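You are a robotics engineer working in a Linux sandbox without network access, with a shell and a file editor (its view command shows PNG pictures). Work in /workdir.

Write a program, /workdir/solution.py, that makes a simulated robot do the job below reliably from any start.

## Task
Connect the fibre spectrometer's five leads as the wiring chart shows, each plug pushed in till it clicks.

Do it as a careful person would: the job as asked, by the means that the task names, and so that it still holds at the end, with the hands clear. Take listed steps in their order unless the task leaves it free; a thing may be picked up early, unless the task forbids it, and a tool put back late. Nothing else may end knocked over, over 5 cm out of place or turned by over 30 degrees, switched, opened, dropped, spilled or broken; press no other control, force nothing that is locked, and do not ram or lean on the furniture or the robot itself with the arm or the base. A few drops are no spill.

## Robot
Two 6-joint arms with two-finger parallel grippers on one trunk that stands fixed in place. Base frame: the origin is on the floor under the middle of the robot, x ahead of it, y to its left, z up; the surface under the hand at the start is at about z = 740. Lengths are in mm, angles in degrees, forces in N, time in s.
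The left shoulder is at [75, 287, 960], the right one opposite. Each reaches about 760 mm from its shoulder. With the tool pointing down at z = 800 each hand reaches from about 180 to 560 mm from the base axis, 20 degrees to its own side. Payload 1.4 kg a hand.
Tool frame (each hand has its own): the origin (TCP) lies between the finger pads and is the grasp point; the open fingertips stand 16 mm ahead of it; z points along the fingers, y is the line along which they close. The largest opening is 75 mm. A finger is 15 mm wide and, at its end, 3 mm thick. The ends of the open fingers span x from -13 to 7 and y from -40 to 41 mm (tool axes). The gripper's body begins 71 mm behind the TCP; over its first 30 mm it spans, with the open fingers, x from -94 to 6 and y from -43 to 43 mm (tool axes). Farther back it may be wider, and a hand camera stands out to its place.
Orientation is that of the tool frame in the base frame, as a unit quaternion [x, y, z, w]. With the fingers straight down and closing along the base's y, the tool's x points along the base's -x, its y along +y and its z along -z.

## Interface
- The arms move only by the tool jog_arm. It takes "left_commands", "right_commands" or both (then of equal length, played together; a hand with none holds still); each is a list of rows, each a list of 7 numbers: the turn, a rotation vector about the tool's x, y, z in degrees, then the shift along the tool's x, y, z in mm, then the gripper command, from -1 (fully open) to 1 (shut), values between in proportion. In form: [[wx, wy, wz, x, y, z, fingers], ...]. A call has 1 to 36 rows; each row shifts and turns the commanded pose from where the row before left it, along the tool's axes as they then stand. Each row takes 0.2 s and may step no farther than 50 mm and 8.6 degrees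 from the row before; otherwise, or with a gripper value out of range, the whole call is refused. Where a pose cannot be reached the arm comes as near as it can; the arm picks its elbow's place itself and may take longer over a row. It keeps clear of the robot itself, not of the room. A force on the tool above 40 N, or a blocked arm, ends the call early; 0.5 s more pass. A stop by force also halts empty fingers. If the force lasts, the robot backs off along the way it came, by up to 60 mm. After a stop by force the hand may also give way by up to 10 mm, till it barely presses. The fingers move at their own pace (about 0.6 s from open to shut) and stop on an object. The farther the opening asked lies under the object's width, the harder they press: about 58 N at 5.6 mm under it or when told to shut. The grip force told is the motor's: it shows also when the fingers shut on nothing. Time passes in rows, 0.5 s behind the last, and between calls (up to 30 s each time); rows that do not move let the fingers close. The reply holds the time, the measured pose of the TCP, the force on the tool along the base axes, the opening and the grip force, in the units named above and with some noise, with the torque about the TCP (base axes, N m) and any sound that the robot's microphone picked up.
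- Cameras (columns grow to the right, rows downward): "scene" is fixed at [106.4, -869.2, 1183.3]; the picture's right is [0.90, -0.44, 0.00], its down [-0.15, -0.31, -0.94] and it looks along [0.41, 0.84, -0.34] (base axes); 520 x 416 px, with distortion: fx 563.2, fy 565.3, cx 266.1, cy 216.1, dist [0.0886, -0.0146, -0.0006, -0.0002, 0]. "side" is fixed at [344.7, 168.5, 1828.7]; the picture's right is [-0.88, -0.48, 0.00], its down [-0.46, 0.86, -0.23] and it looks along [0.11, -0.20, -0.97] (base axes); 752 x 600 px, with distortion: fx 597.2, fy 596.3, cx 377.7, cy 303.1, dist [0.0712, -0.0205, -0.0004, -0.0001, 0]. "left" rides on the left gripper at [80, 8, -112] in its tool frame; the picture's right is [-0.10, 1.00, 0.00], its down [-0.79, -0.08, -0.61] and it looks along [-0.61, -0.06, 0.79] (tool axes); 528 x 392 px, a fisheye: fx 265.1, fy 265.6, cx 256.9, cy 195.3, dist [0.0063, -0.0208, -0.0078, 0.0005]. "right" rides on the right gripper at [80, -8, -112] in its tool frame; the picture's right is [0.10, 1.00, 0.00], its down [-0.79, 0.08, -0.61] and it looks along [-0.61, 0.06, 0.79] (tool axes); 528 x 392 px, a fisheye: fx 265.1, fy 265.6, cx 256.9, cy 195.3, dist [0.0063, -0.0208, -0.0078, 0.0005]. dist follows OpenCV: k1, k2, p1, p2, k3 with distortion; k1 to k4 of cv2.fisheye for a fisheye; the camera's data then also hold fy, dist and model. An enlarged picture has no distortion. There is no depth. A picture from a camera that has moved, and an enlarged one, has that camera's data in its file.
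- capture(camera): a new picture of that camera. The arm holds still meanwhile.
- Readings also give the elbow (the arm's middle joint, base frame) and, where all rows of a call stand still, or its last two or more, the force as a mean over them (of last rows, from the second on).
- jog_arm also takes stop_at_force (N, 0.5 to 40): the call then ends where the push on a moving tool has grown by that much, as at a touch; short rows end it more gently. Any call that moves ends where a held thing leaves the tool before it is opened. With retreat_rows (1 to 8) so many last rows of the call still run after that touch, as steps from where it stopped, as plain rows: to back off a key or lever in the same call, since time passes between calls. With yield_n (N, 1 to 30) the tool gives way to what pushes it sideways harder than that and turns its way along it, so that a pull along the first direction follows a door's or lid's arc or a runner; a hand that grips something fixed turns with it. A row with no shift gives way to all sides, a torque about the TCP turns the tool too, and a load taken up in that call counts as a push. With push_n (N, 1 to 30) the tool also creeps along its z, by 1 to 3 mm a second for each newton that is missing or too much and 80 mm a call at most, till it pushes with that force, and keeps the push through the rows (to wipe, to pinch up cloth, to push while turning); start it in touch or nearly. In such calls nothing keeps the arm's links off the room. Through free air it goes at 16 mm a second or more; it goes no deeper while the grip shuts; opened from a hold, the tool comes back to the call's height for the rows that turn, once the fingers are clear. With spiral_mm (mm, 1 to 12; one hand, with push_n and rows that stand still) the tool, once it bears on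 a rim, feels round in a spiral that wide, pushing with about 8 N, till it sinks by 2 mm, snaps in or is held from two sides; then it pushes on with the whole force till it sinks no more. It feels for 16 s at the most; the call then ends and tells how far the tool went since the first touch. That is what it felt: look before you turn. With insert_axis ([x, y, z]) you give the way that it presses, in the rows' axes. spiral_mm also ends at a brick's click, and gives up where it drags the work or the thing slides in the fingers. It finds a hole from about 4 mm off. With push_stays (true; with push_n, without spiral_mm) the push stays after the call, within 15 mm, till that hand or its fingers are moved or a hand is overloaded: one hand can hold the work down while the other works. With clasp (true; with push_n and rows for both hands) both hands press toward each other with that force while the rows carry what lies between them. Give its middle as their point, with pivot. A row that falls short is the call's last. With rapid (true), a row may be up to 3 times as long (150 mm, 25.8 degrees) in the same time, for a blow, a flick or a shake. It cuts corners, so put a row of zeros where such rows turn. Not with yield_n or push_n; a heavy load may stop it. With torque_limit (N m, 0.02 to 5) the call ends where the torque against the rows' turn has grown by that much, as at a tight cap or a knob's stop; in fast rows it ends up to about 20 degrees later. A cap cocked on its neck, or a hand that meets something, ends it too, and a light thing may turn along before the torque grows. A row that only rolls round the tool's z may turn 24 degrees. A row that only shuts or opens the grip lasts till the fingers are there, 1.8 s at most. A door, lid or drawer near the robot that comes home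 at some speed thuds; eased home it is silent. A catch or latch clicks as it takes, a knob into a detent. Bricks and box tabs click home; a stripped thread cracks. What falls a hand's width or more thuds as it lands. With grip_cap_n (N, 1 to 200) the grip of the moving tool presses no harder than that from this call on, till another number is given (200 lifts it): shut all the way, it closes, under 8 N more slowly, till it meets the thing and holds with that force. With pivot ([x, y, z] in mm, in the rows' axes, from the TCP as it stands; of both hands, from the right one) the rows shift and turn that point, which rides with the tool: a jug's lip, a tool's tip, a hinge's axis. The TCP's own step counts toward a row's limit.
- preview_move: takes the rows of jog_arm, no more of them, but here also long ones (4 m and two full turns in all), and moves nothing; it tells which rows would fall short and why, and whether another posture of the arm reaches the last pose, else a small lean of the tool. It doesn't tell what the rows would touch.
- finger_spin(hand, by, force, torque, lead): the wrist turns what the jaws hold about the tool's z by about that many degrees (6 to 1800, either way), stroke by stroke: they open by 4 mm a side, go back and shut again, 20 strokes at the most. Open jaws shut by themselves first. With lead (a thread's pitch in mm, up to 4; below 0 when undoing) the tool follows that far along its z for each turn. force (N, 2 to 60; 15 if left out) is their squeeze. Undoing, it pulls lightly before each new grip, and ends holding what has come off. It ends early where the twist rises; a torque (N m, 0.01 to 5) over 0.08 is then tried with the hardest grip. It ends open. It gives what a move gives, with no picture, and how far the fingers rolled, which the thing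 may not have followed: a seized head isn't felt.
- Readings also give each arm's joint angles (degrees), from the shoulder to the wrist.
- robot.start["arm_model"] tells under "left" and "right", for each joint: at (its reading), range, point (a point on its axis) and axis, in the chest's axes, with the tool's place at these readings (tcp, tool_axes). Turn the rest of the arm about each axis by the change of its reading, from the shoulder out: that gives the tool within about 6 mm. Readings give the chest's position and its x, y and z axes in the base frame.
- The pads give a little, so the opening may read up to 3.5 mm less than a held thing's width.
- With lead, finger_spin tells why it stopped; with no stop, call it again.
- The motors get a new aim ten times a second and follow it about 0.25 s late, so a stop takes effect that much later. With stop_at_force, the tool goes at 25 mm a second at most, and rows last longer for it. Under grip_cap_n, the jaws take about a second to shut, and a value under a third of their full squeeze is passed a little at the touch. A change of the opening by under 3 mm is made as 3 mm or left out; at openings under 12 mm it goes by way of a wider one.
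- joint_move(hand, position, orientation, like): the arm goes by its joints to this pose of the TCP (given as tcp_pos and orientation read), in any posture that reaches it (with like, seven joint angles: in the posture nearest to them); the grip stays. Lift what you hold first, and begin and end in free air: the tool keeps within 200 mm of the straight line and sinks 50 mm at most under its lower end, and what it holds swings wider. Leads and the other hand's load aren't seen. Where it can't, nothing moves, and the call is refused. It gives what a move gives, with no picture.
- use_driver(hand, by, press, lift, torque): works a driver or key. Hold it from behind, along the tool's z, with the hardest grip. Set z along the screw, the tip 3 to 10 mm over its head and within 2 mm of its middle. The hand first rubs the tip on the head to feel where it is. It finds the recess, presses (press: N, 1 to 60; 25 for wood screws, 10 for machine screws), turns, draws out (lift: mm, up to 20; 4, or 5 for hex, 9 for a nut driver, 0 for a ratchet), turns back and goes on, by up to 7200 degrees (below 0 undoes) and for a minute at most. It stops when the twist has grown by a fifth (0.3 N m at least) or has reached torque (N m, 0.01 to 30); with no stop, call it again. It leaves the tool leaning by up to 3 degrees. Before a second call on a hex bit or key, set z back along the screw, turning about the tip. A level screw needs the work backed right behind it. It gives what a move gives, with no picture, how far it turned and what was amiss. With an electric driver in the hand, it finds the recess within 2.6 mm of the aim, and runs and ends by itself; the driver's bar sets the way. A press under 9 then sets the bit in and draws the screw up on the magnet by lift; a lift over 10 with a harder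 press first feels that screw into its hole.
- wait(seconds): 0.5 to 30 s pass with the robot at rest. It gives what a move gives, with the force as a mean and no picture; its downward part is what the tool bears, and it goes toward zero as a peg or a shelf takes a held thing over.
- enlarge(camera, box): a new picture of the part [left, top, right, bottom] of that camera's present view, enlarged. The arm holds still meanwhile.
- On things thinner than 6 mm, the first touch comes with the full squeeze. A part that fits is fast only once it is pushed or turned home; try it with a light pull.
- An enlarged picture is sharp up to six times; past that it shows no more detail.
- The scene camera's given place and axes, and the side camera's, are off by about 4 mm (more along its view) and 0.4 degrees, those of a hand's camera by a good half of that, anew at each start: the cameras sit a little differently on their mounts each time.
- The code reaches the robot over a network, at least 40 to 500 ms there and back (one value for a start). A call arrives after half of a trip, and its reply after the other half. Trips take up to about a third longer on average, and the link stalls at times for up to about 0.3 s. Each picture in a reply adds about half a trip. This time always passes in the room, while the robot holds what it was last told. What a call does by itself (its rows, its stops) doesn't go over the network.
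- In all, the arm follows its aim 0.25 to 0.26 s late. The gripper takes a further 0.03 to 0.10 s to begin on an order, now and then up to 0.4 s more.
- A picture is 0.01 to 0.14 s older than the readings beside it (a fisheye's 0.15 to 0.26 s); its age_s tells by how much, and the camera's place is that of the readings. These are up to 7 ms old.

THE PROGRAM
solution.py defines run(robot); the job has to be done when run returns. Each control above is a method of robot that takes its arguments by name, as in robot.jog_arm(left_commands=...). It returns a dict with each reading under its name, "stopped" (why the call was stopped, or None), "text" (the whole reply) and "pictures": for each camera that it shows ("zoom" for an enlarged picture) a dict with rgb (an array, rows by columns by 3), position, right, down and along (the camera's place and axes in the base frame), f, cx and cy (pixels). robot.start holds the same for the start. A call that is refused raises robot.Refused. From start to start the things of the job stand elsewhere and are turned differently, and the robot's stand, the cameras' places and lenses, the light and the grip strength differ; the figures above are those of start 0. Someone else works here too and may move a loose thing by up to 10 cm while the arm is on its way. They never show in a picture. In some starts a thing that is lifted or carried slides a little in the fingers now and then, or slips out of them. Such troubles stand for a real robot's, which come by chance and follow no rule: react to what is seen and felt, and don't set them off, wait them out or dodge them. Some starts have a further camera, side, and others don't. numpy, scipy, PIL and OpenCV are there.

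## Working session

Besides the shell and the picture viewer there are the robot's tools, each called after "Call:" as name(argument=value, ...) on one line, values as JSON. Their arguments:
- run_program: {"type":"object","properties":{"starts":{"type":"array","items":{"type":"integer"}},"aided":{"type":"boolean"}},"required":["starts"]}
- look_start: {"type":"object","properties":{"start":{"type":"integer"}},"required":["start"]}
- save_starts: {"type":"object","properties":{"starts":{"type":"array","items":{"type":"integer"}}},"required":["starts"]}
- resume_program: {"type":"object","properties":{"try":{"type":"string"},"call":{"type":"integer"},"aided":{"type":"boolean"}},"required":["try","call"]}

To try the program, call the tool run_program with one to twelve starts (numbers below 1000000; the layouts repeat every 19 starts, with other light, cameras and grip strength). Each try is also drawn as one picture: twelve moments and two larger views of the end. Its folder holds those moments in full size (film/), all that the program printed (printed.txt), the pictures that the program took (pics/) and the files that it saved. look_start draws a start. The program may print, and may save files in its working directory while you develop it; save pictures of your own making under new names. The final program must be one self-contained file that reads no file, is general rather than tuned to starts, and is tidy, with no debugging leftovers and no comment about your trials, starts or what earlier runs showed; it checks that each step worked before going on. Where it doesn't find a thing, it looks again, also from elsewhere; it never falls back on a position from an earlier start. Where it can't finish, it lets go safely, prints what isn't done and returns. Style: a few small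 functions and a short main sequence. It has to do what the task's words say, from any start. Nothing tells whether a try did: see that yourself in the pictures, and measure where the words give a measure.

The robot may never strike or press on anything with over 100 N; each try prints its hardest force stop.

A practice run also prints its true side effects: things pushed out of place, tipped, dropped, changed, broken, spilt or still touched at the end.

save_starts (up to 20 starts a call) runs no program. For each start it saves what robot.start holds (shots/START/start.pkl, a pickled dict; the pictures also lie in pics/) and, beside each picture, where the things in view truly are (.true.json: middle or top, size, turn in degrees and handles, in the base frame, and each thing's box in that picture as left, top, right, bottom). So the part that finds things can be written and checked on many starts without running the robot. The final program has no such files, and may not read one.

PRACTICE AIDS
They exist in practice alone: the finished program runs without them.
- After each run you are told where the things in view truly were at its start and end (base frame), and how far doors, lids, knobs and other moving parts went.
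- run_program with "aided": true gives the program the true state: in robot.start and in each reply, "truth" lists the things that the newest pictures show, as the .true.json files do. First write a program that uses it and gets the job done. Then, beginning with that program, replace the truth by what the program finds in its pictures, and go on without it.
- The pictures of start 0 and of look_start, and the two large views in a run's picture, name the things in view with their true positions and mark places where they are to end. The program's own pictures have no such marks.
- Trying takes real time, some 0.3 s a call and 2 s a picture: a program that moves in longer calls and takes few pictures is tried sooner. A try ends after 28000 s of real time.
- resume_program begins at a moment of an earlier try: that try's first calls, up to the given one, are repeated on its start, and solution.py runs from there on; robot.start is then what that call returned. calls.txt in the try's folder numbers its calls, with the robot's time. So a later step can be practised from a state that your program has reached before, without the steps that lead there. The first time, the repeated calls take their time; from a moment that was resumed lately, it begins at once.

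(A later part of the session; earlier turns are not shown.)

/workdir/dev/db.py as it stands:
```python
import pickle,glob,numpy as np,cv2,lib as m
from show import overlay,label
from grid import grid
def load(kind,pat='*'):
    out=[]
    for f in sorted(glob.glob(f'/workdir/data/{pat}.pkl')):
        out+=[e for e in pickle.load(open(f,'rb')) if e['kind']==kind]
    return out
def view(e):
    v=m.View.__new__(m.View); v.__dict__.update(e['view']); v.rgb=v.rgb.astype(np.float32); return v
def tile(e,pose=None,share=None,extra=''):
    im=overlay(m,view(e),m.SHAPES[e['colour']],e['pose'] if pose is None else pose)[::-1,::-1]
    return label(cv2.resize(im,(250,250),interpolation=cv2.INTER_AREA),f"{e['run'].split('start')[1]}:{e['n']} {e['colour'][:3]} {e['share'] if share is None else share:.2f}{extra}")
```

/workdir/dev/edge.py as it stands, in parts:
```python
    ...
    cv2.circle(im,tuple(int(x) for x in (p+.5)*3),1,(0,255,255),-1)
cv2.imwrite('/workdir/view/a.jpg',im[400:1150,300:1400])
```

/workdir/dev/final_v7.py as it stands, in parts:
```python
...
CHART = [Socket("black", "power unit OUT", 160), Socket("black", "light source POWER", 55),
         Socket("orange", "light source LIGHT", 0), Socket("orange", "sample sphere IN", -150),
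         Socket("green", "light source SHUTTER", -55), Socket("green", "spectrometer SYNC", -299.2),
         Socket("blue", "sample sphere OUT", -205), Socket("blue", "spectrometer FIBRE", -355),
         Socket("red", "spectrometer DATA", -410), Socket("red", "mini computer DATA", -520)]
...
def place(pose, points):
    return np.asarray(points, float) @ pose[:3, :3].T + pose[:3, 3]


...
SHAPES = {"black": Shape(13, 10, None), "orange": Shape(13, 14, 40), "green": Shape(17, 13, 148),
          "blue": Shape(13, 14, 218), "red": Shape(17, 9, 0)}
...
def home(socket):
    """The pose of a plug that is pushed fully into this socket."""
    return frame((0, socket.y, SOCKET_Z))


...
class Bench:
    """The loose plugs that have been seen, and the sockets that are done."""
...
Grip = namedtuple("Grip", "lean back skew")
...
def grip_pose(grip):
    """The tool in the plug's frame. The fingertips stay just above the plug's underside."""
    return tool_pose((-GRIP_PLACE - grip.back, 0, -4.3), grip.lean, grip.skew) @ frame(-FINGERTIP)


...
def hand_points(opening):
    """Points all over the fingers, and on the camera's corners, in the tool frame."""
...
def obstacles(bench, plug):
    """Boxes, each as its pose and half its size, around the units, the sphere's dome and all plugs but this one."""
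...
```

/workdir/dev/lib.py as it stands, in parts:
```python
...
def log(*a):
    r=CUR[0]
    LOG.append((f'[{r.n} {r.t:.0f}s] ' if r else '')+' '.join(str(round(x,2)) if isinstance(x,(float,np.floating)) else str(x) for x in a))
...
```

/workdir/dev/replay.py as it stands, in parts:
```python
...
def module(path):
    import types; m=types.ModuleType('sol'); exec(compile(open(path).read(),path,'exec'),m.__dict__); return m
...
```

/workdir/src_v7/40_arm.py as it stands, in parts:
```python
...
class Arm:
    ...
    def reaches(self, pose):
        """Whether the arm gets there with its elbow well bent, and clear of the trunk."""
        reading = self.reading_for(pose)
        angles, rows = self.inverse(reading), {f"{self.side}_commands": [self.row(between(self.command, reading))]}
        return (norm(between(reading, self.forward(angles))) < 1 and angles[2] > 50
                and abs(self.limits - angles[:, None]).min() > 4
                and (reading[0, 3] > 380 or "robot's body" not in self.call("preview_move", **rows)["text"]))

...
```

```bash
cd /workdir/dev; cat > clr2.py <<'E'
from replay import *
m=module('/workdir/dev/final_v7.py')
globals().update({k:v for k,v in m.__dict__.items() if not k.startswith('__')})
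D=pickle.load(open('/tmp/clr1.pkl','rb'))+pickle.load(open('/tmp/clr2.pkl','rb'))
boxes=obstacles(Bench(),None); R=[]
for name,n,pose,op,F,T in D:
    pts=place(pose,hand_points(op)); r=[(abs(place(inv(b),pts))-h).max(1) for b,h in boxes]; k=np.argmin([x.min() for x in r])
    R.append((r[k].min(),name,n,k,hand_points(op)[r[k].argmin()].round(),F.round(),norm(F).round()))
for r in sorted(R,key=lambda r:r[0])[:16]: print(round(r[0],1),*r[1:])
print(np.percentile([r[-1] for r in R],(50,90,99,100)))
for s in CHART:
    row=[]
    for g in (Grip(46,0,0),Grip(46,4,0),Grip(46,8,0),Grip(40,0,0),Grip(34,0,0)):
        pts=place(home(s)@grip_pose(g),hand_points(SHAPES[s.colour].width+8)); row.append(min((abs(place(inv(b),pts))-h).max(1).min() for b,h in boxes))
    print(s.name,np.round(row,1))
E
python3 clr2.py; grep -h "grasp" ../runs/03[24]*/log.txt ../runs/02[3-6]*/log.txt | head -3; python3 - <<'E'
import glob,re,numpy as np
R=[]
for f in glob.glob('/workdir/runs/03[24]*/log.txt')+glob.glob('/workdir/runs/02[3-6]*/log.txt'):
    for l in open(f):
        if ' grasp ' in l:
            a=re.findall(r'\[([^\]]*)\]',l)
            try:
                F=np.array(a[-1].replace(',',' ').split(),float)
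                if len(F)==3: R.append((np.linalg.norm(F),f.split('/')[-2],l.strip()))
            except Exception as e: pass
print(len(R),np.percentile([r[0] for r in R],(50,90,99)))
for r in sorted(R)[-14:]: print(round(r[0]),*r[1:])
E
```

```text
2.7 032_start109 546 0 [-39. -30. -40.] [-1. -1.  1.] 2.0
2.8 032_start102 515 3 [-50.  28. -35.] [-8.  2.  6.] 10.0
3.0 034_start120 740 4 [-50.  30. -35.] [-6.  0.  4.] 7.0
3.8 034_start119 135 3 [-62. -30. -40.] [-2. -1.  1.] 2.0
5.0 034_start119 197 3 [-62.  30. -40.] [-2. -1.  2.] 3.0
7.4 032_start110 244 3 [-55.  37. -40.] [-1. -0.  1.] 1.0
7.6 032_start110 692 1 [-6. 17. 16.] [-1.  1.  1.] 2.0
8.7 032_start109 174 3 [-62. -30. -40.] [-0.  0.  0.] 0.0
9.3 032_start110 895 3 [-62.  30. -40.] [-2.  0.  4.] 4.0
10.5 034_start119 322 1 [-87. -36. -55.] [-1. -0.  1.] 2.0
10.9 032_start106 560 1 [ -6. -17.  16.] [-1.  1.  1.] 2.0
13.5 032_start110 277 3 [-75.  32. -45.] [-2. -0.  2.] 3.0
14.9 034_start116 719 1 [-88. -34. -50.] [-1.  0.  1.] 2.0
14.9 032_start109 497 0 [-62.  30. -40.] [-1. -0.  1.] 2.0
15.2 032_start110 206 2 [-81.  34. -50.] [-6. -1. 10.] 12.0
15.5 032_start109 450 1 [-88. -34. -50.] [-2.  0.  1.] 2.0
[ 2.  7. 12. 18.]
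power unit OUT [ 7.9 11.9 15.9  7.1  5. ]
light source POWER [ 7.9 11.9 15.9  7.1  1. ]
light source LIGHT [ 7.9 11.9 15.9  7.1  1. ]
sample sphere IN [ 7.9 11.9 15.9  7.1  3.4]
light source SHUTTER [ 7.9 11.9 15.9  7.1  1. ]
spectrometer SYNC [ 7.9 11.9 15.9  7.1  5. ]
sample sphere OUT [ 7.9 11.9 15.9  7.1  3.4]
spectrometer FIBRE [ 7.9 11.9 15.9  7.1  5. ]
spectrometer DATA [ 7.9 11.9 15.9  7.1  5. ]
mini computer DATA [ 7.9 11.9 15.9  7.1  5. ]
[138 166s] grasp [ 0.5  -0.73  1.79  0.13 -0.21  0.05] 16.8 [ 0.07 -0.6   1.6 ] 
[172 203s] grasp [ 0.16  0.35 -0.31 -0.06 -0.08 -0.33] 12.6 [-1.17  0.29  2.45] 
[224 263s] grasp [-0.13 -0.08  0.07  0.23 -0.1  -0.11] 12.6 [-0.16  0.11  0.81] 
715 [1.21428992 3.62836073 7.68008122]
7 026_start91 [270 242s] grasp [-0.28  0.93  0.79 -0.05 -0.16  0.19] 16.1 [-1.96 -1.44  6.3 ]
7 026_start91 [345 313s] grasp [ 0.12  0.38  1.13  0.12  0.1  -0.18] 16.1 [-2.37 -0.97  6.32]
7 034_start148 [891 850s] grasp [-2.15 -0.25  0.02 -0.08  0.46  0.2 ] 12.7 [-3.49  3.61  4.9 ]
7 034_start113 [425 477s] grasp [-1.23  0.36  1.15 -0.08  0.43  0.05] 12.9 [-3.72 -1.16  6.  ]
8 032_start99 [527 573s] grasp [-1.9  -1.47  1.73 -0.52  0.09 -0.27] 12.6 [-6.12 -1.24  4.31]
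8 032_start110 [207 203s] grasp [-1.23 -0.45  0.2  -0.02  0.23  0.14] 12.8 [-3.52 -0.11  6.78]
8 034_start120 [178 172s] grasp [-1.5   0.8   1.15  0.12  0.15  0.09] 16.7 [-2.66  0.41  7.2 ]
9 026_start85 [414 450s] grasp [-1.36  1.95 -0.17  0.12  0.51 -0.19] 16.1 [-1.09 -2.71  8.12]
9 034_start120 [235 206s] grasp [-0.99 -1.   -0.46 -0.18  0.18  0.02] 12.6 [-4.34 -0.01  7.88]
9 032_start110 [994 1018s] grasp [-1.43  0.42  0.29 -0.09  0.21  0.26] 13.0 [-5.6   2.52  6.7 ]
10 023_start39 [128 157s] grasp [-2.19  0.33  1.06 -0.08  0.04  0.27] 12.0 [-5.33 -1.15  7.83]
10 034_start129 [1017 1029s] grasp [ 5.45  3.42  5.46  0.7  -1.48 -0.44] 9.5 [-3.86 -2.42  8.76] NARROW
10 026_start77 [959 1563s] grasp [ 9.35 -3.83  9.6  -1.65 -2.17 -0.03] 16.0 [-3.31  0.43  9.85]
12 023_start43 [221 239s] grasp [-0.64  0.45  0.86  0.24  0.02  0.11] 12.2 [-4.72 -0.15 11.51]
```

```bash
cd /workdir; cat > dev/seq.py <<'E'
# seq.py RUNDIR [lo hi | -p calls...] : the calls of a run of the final build, or its pictures
import json,glob,os,sys,cv2,numpy as np
d='/workdir/runs/'+sys.argv[1]
fs=sorted((f for f in glob.glob(d+'/pics/*.json') if not os.path.basename(f).startswith('000')),key=lambda f:int(os.path.basename(f).split('_')[0]))
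calls=[l.split() for l in open(d+'/calls.txt')]
P={int(c[0]):f for c,f in zip([c for c in calls if c[3] in('capture','enlarge')],fs)}
if '-p' in sys.argv:
    ims=[]
    for n in map(int,sys.argv[3:]):
        im=cv2.resize(cv2.imread(P[n][:-4]+'png')[::-1,::-1],(400,320)); cv2.putText(im,str(n),(5,20),0,0.7,(0,255,255),2); ims.append(im)
    while len(ims)%4: ims.append(ims[0]*0)
    cv2.imwrite('/workdir/view/a.jpg',np.vstack([np.hstack(ims[i:i+4]) for i in range(0,len(ims),4)]))
else:
    lo,hi=map(int,sys.argv[2:4]); s=''
    for c in calls[lo-1:hi]:
        n=int(c[0])
        s+=f" {n}C{[round(x) for x in json.load(open(P[n]))['position']]}".replace(', ',',') if c[3]=='capture' else {'jog_arm':'j','wait':'w','enlarge':'E','preview_move':'p'}[c[3]]
    print(s)
E
python3 dev/seq.py 035_start158 120 480
```

```text
jw 122C[228,33,1051]EEpppjpjw 132C[230,212,1046]EEEpppjw 141C[219,221,847]Ejjjjjjppppppjjjjpjw 162C[234,256,1047]EEpjw 168C[228,55,1045]EEjw 173C[283,2,848]Ejjjjjjjjjjpjw 188C[231,19,1046]EEEpppppppppppppppppppppppppppppppppppppppppppjw 237C[229,407,1051]EEEpppjw 246C[158,469,810]EjjjjjjjEjw 258C[308,348,818]jjwEjjj 266C[335,349,820]j 268C[338,349,820]j 270C[340,348,820]j 272C[343,348,820]j 274C[346,349,819]j 276C[348,349,820]j 278C[349,349,820]jjjjw 284C[347,346,930]Epppjw 291C[230,146,1044]EEppjw 298C[229,87,805]EjjjjjjjEjw 310C[306,234,813]jjwEjjj 318C[332,235,816]j 320C[334,236,815]j 322C[336,235,815]j 324C[339,236,815]j 326C[341,236,815]j 328C[344,236,815]j 330C[347,235,815]j 332C[349,237,817]jjjjw 338C[348,234,928]Epppjw 345C[228,-19,1044]EEjw 350C[273,-79,848]Ejjjjjjppppppjjjjpjw 371C[218,-53,1044]EEpjw 377C[230,21,1044]EEjw 382C[283,92,804]EjjjjjjjEjw 394C[306,-20,814]jjwEjjj 402C[332,-18,817]j 404C[335,-18,816]j 406C[339,-19,816]j 408C[341,-17,817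]j 410C[344,-17,817]j 412C[348,-16,816]j 414C[349,-15,818]jjjjw 420C[347,-18,927]Eppppjw 428C[233,255,1045]EEEpppjw 437C[205,244,804]EjjjjjjjEjw 449C[306,134,815]jjwEjjj 457C[332,136,816]j 459C[334,137,816]j 461C[334,137,817]j 463C[339,137,817]j 465C[342,136,817]j 467C[346,137,817]j 469C[349,137,818]j 471C[350,138,818]jjjjw 477C[347,136,927]Epp
```

```bash
cd /workdir; python3 dev/seq.py 035_start158 480 1040
```

```text
pppppjw 487C[232,311,1046]EEpppjw 495C[217,225,805]EjjjjjjjEjw 507C[304,291,815]jjwEjjj 515C[330,292,816]j 517C[334,291,816]j 519C[336,292,817]j 521C[340,292,816]j 523C[342,292,817]j 525C[344,291,817]j 527C[347,291,817]j 529C[348,292,818]jjjjw 535C[349,290,929]Eppppjw 543C[230,500,1054]Epppppppppjw 556C[206,396,807]EjjjjjjjEjw 568C[305,457,815]jjwEjjj 576C[328,456,817]j 578C[329,456,817]j 580C[330,456,817]j 582C[331,457,817]j 584C[332,457,817]j 586C[333,456,817]jjjEjw 593C[308,456,814]jjwEjjj 601C[329,456,816]j 603C[329,457,814]j 605C[330,458,815]j 607C[331,458,815]j 609C[332,458,815]j 611C[333,458,815]jjjEjw 618C[308,457,810]jjwEjjj 626C[328,456,812]jjjEjw 633C[309,458,812]jjwwEjjj 642C[331,458,815]j 644C[331,458,815]j 646C[332,458,815]j 648C[332,458,815]j 650C[333,458,814]j 652C[334,458,815]jjjEjw 659C[308,454,813]jjwEjjj 667C[331,454,815]j 669C[331,456,814]j 671C[331,456,814]j 673C[332,456,814]j 675C[333,457,814]j 677C[334,456,815]jjppppppjjjjjw 692C[345,455,933]Epjw 697C[230,452,1051]EEppppjw 706C[224,-46,1047]EEEpppjw 715C[203,-60,808]EjjjjjjjEjw 727C[305,78,813]jjwEjjj 735C[331,79,816]j 737C[334,80,817]j 739C[337,81,816]j 741C[340,81,817]j 743C[342,82,817]j 745C[346,82,817]j 747C[348,83,818]jjjjw 753C[348,79,928]Ejpjw 759C[229,-112,1046]EEjw 764C[285,-69,813]EjjjjjjjEjw 776C[310,-65,817]jjwEjjj 784C[335,-65,818]j 786C[339,-66,817]j 788C[343,-66,817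]j 790C[346,-67,818]j 792C[349,-67,817]j 794C[352,-67,817]j 796C[353,-68,818]jjjjw 802C[348,-68,929]Epjw 807C[231,-253,1045]Ejw 811C[306,-334,807]EjjjjjjjEjw 823C[316,-122,816]jjwEjjj 831C[341,-123,815]j 833C[342,-123,816]j 835C[344,-123,816]j 837C[345,-123,816]j 839C[347,-124,817]j 841C[348,-123,817]j 843C[351,-123,816]j 845C[353,-124,816]jjjjw 851C[348,-125,928]Epjw 856C[232,-337,1045]Ejw 860C[327,-328,806]EjjjjjjjEjw 872C[316,-233,813]jjwEjjj 880C[340,-237,814]j 882C[342,-237,814]j 884C[344,-237,814]j 886C[346,-236,815]j 888C[347,-237,814]j 890C[348,-237,815]j 892C[351,-237,814]j 894C[353,-237,815]jjjjw 900C[349,-237,926]Eppppppppjpjw 914C[232,457,1053]EEpppppppppppppppppjw 936C[207,441,844]EjjjjjjjEjw 948C[323,456,850]jjwEjjj 956C[347,458,848]j 958C[350,458,848]j 960C[352,457,847]j 962C[354,457,848]j 964C[355,457,848]j 966C[356,457,847]j 968C[358,457,848]j 970C[360,457,848]jjjjw 976C[347,453,933]Epjw 981C[232,450,1050]Ejw 985C[307,458,845]jjjjjj 992C[335,459,817]j 994C[333,460,817]j 996C[332,459,817]j 998C[330,459,817]j 1000C[328,458,817]j 1002C[287,447,817]jjjEjw 1009C[305,458,819]jjwEjjj 1017C[329,458,820]j 1019C[332,458,820]j 1021C[335,458,820]j 1023C[336,458,820]j 1025C[338,457,822]j 1027C[339,457,822]j 1029C[340,457,822]j 1031C[342,457,822]j 1033C[345,457,822]j 1035C[346,458,822]jjjjw
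```

```bash
cd /workdir; python3 dev/seq.py 035_start158 1035 1084; python3 dev/seq.py 035_start158 -p 544 557 565 572 586 590 698 937 945 952 977 982 1006 1013 1042 1046
```

```text
 1035C[346,458,822]jjjjw 1041C[347,453,934]Ejw 1045C[348,454,930]Ejw 1049C[348,346,927]Ejw 1053C[348,291,927]Ejw 1057C[348,233,928]Ejw 1061C[346,135,926]Ejw 1065C[346,80,926]Ejjw 1070C[345,-12,929]Ejw 1074C[348,-69,928]Ejw 1078C[348,-122,928]Ejw 1082C[349,-235,927]Ej
```

View /workdir/view/a.jpg

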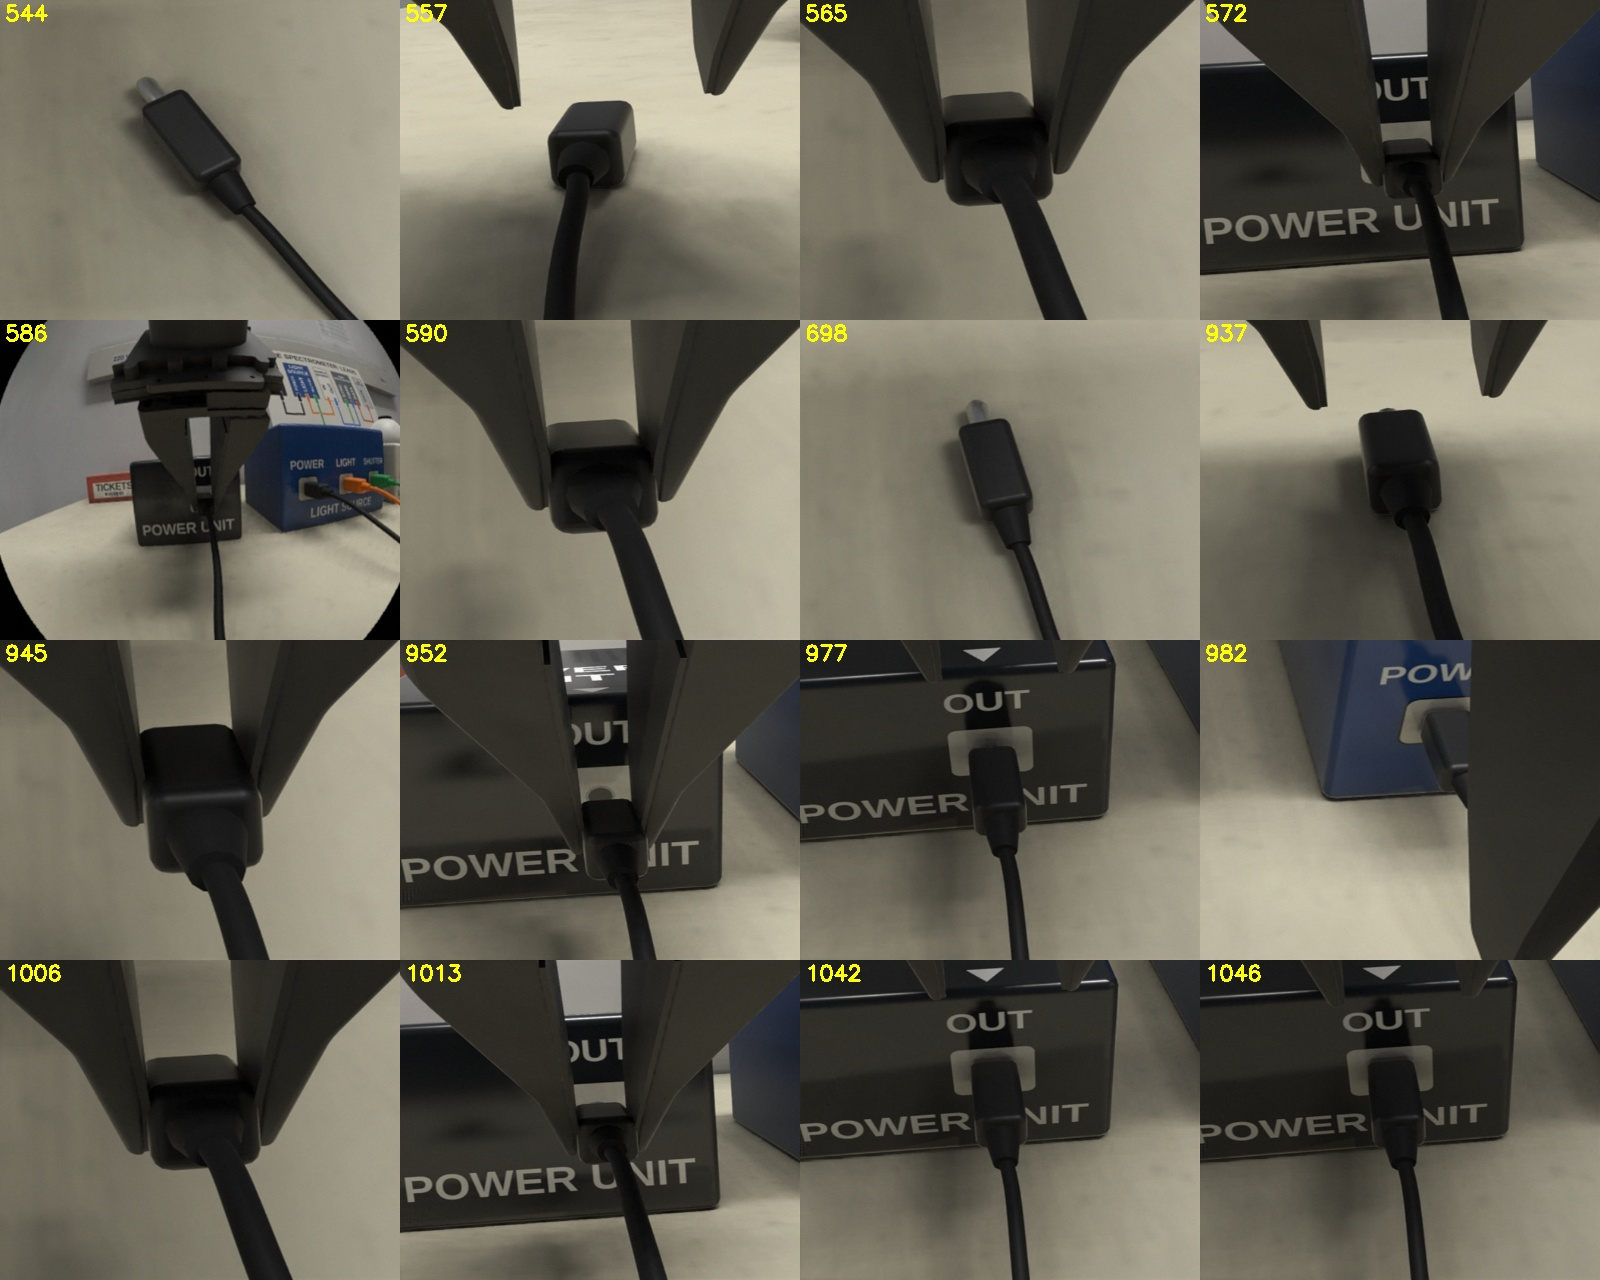

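Call:
save_starts(starts=[158])

```text
shots/158: start.pkl, pics/000_scene.true.json, pics/000_right.true.json, pics/000_left.true.json, pics/000_side.true.json
```

```bash
cd /workdir/dev; cat t_h3.py; cat ih.py; cat blk.py; cat show.py; ls -la ../data | head -30; grep -h " hand " ../runs/034_start120/log.txt ../runs/026_start82/log.txt | head -30
```

```text
from db import *
from lib import *
import time
def plug_in_hand(view, colour, expected):
    coloured, light = likeness(view, colour), np.log(cv2.GaussianBlur(view.rgb, (0, 0), 1) + 6).mean(-1)
    dark, results = np.minimum(np.percentile(light[len(light) // 2:], 80) - light, 0.55), []
    for ahead in (0, 4, 8, 12, -4):
        pose = start = expected @ frame((ahead, 0, 0))
        poses = [start @ frame(PLUG_MIDDLE, (0, pitch, 0)) @ frame(-PLUG_MIDDLE) for pitch in range(-30, 31, 2)]
        for _ in range(2):
            low, high = view.pixels(place(pose, [(-PLUG_LENGTH, 0, -2), (-PLUG_LENGTH, 0, 5)]))[:, 1]
            rear = np.clip((high - np.arange(len(view.rgb))) / (high - low), 0, 1)[:, None]
            like = (rear * coloured + (1 - rear) * dark).astype(np.float32)
            pose = search_plug(view, like, SHAPES[colour], poses, np.outer(np.arange(-7, 9, 0.4), start[:3, 2]), 0.5)
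        results.append(refine_plug(view, like, SHAPES[colour], pose, start, (0.8, 0.4, 2, 0.15, 5, 0.1), (0.8, 0.5, 0.4)))
    return results
H=load('plug_in_hand'); t=time.time()
for e in H:
    R=plug_in_hand(view(e),e['colour'],e['arg']); b=max(range(5),key=lambda i:R[i][1]+.06*(i==0))
    d=between(e['pose'],R[b][0])
    if b or e['share']<.5 or abs(d[2])>.4: print(e['run'][-2:],e['n'],e['colour'],round(e['share'],2),b,' | '.join('%.1f %.1f %.0f %.2f'%(*between(e['arg'],p)[[0,2,4]],s) for p,s in R))
print((time.time()-t)/len(H))
from replay import *
d='/workdir/runs/'+sys.argv[1]
m=module(d+'/solution.py'); pic=m.Arm.picture
globals().update({k:v for k,v in m.__dict__.items() if not k.startswith('__')})
B=frame((-504,-235,-740))
def p2(a,*p,**k):
    v=pic(a,*p,**k); r=m.CUR[0]
    if r.n>26:
      for t in r.truth or []:
        if 'plug' in t['name']:
            q=place(GRIP@inv(a.pose())@B,t['centre'])
            if norm(q)<70: print(r.n,t['name'],q+(14,0,0),place(B,t['centre']),t['tilt'])
    return v
m.Arm.picture=p2; replay(d,m)
from replay import *
d='/workdir/runs/'+sys.argv[1]
m=module(d+'/solution.py'); call=m.Arm.call
globals().update({k:v for k,v in m.__dict__.items() if not k.startswith('__')})
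def c2(a,name,**k):
    r0=a.reading(); q=a.angles(); r=call(a,name,**k)
    if name=='jog_arm' and sys._getframe(2).f_code.co_name=='push_in':
        lead=between(r0,a.command)
        if norm(lead[:3])>float(sys.argv[2]) or r['stopped']:
            print(m.CUR[0].n,a.side[0],len(list(k.values())[0]),round(norm(lead[:3])),round(norm(lead[3:]),1),(a.inverse(a.command)-a.inverse(r0))[1:4],q[3],r[a.side+'_ft_force'],(r['stopped'] or '')[:40],r.get('heard'))
    return r
m.Arm.call=c2; m.print=lambda *a:0; replay(d,m)
from replay import *
from grid import grid
def overlay(m,v,shape,pose,edges=None,gain=1.3):
    im=np.clip(v.rgb*gain,0,255).astype(np.uint8)[...,::-1].copy()
    pts,n=m.outline(v,shape,pose,.6)
    for q in v.pixels(m.place(pose,pts)): cv2.circle(im,(int(q[0]*16),int(q[1]*16)),16,(0,255,255),-1,cv2.LINE_AA,4)
    if edges is not None:
        for q in edges: cv2.circle(im,(int(q[0]*16),int(q[1]*16)),16,(255,0,255),-1,cv2.LINE_AA,4)
    return im
def label(im,t):
    cv2.putText(im,t,(5,22),0,.7,(0,0,0),4); cv2.putText(im,t,(5,22),0,.7,(255,255,255),1); return im
if __name__=='__main__':
    os.system('rm -f /workdir/view/a.jpg')
    d='/workdir/runs/'+sys.argv[1]; want=[int(a) for a in sys.argv[4:]]
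    m=module(d+'/solution.py'); ims={}
    def dbg(kind,v=0,shape=0,pose=0,edges=0,*a):
        if kind!='plug': return
        n=m.CUR[0].n
        if n in want and (n not in ims or a[-1]>ims[n][0]): ims[n]=(a[-1],overlay(m,v,shape,pose,edges))
    m.dbg=dbg; r=replay(d,m,max(want)+1); out=[]
    for n in want:
        im=ims[n][1] if n in ims else list(withpics(d,n,r.c[n][2])['pictures'].values())[0]['rgb'][...,::-1]
        out.append(label(im[::-1,::-1].copy(),str(n)))
    grid(out,int(sys.argv[2]),int(sys.argv[3]),int(sys.argv[3]),'/workdir/view/a.jpg')
total 995148
drwxr-xr-x  2 agent agent      4096 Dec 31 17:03 .
drwxr-xr-x 17 agent agent      4096 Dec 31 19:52 ..
-rw-r--r--  1 agent agent  68708342 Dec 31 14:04 018_start32.pkl
-rw-r--r--  1 agent agent  94667756 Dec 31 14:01 023_start38.pkl
-rw-r--r--  1 agent agent 123134780 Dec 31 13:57 023_start39.pkl
-rw-r--r--  1 agent agent  82938007 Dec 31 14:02 023_start40.pkl
-rw-r--r--  1 agent agent 103878840 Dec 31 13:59 023_start41.pkl
-rw-r--r--  1 agent agent 108913604 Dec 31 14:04 023_start43.pkl
-rw-r--r--  1 agent agent  82098612 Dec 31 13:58 023_start47.pkl
-rw-r--r--  1 agent agent  77078989 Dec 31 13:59 023_start48.pkl
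-rw-r--r--  1 agent agent  64511648 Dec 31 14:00 023_start50.pkl
-rw-r--r--  1 agent agent  57810701 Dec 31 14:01 023_start51.pkl
-rw-r--r--  1 agent agent  80430440 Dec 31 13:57 023_start52.pkl
-rw-r--r--  1 agent agent  73722745 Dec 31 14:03 023_start56.pkl
-rw-r--r--  1 agent agent     97154 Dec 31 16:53 steps_026_start76.pkl
-rw-r--r--  1 agent agent     91874 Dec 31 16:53 steps_026_start77.pkl
-rw-r--r--  1 agent agent     87189 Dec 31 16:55 steps_026_start78.pkl
-rw-r--r--  1 agent agent     91687 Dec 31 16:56 steps_026_start79.pkl
-rw-r--r--  1 agent agent     82253 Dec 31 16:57 steps_026_start81.pkl
-rw-r--r--  1 agent agent     53452 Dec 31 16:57 steps_026_start82.pkl
-rw-r--r--  1 agent agent     88992 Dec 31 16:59 steps_026_start85.pkl
-rw-r--r--  1 agent agent     80762 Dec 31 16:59 steps_026_start86.pkl
-rw-r--r--  1 agent agent     41347 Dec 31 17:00 steps_026_start88.pkl
-rw-r--r--  1 agent agent    120454 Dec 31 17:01 steps_026_start90.pkl
-rw-r--r--  1 agent agent    131001 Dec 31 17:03 steps_026_start91.pkl
-rw-r--r--  1 agent agent     94247 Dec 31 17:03 steps_026_start94.pkl
[239 212s] hand [ 0.61 -0.24  0.03 -0.02 -0.76 -0.16] 0.68 12.0 
[296 268s] hand [-0.12 -0.03  0.73 -0.07 -0.44 -0.07] 0.74 16.0 
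[379 353s] hand [-1.29  0.02  1.31  0.09 -0.2  -0.08] 0.75 16.1 
[431 402s] hand [-0.71 -0.12  0.39  0.02 -0.2  -0.03] 0.71 12.0 
[491 458s] hand [ 1.03 -0.13  0.8  -0.05 -0.34 -0.08] 0.72 12.0 
[548 510s] hand [-0.02  0.06  0.28  0.03  2.55 -0.01] 0.39 12.0 
[600 561s] hand [-0.51 -0.07  1.72  0.06  0.05 -0.03] 0.71 12.0 
[650 620s] hand [-0.99  0.19  0.69 -0.06 -0.38 -0.11] 0.7 12.0 
[695 669s] hand [-0.33  0.2   0.69  0.08 -0.48 -0.02] 0.77 16.0 
[745 722s] hand [-1.52  0.16  0.34  0.02 -0.71 -0.05] 0.73 16.0 
[217 231s] hand [ 0.38 -0.13  0.86 -0.09 -0.69  0.05] 0.67 16.1 
[266 288s] hand [-0.47 -0.05  1.32 -0.12 -0.51 -0.05] 0.73 16.1 
[317 341s] hand [-0.12 -0.38 -0.27 -0.02 -1.02 -0.12] 0.65 12.1 
[370 394s] hand [ 0.46 -0.3  -0.07 -0.02 -0.26 -0.06] 0.68 12.1 
[430 451s] hand [ 1.55 -0.32  0.35 -0.04 -1.41 -0.11] 0.59 12.1 
[515 540s] hand [-0.7  -0.02 -0.58  0.02  2.29 -0.  ] 0.4 12.1 
[518 542s] hand [-0.31 -0.01 -0.62  0.02  2.17 -0.  ] 0.43 12.1 
[543 570s] hand [-0.32  0.04  0.16  0.02 -0.21  0.  ] 0.41 12.1 
[546 572s] hand [-0.29  0.04  0.17  0.02 -0.23  0.  ] 0.41 12.1 
[549 574s] hand [-0.5   0.06  0.18  0.02 -0.16  0.01] 0.4 12.1 
[595 616s] hand [-0.21 -0.25  0.71  0.01 -0.52 -0.05] 0.67 12.1 
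[640 672s] hand [ 0.07  0.3   0.41 -0.07 -0.14  0.06] 0.7 12.1 
[688 727s] hand [-1.4   0.09  0.15 -0.02  0.36  0.03] 0.75 16.1 
[734 780s] hand [ 0.39  0.1  -0.73  0.08  0.2   0.06] 0.77 16.1 
[797 838s] hand [ 0.99 -0.28  0.11 -0.05 -0.65 -0.09] 0.58 12.1 
[859 904s] hand [ 2.09 -0.22  0.11 -0.06 -1.82 -0.06] 0.59 12.1 
```

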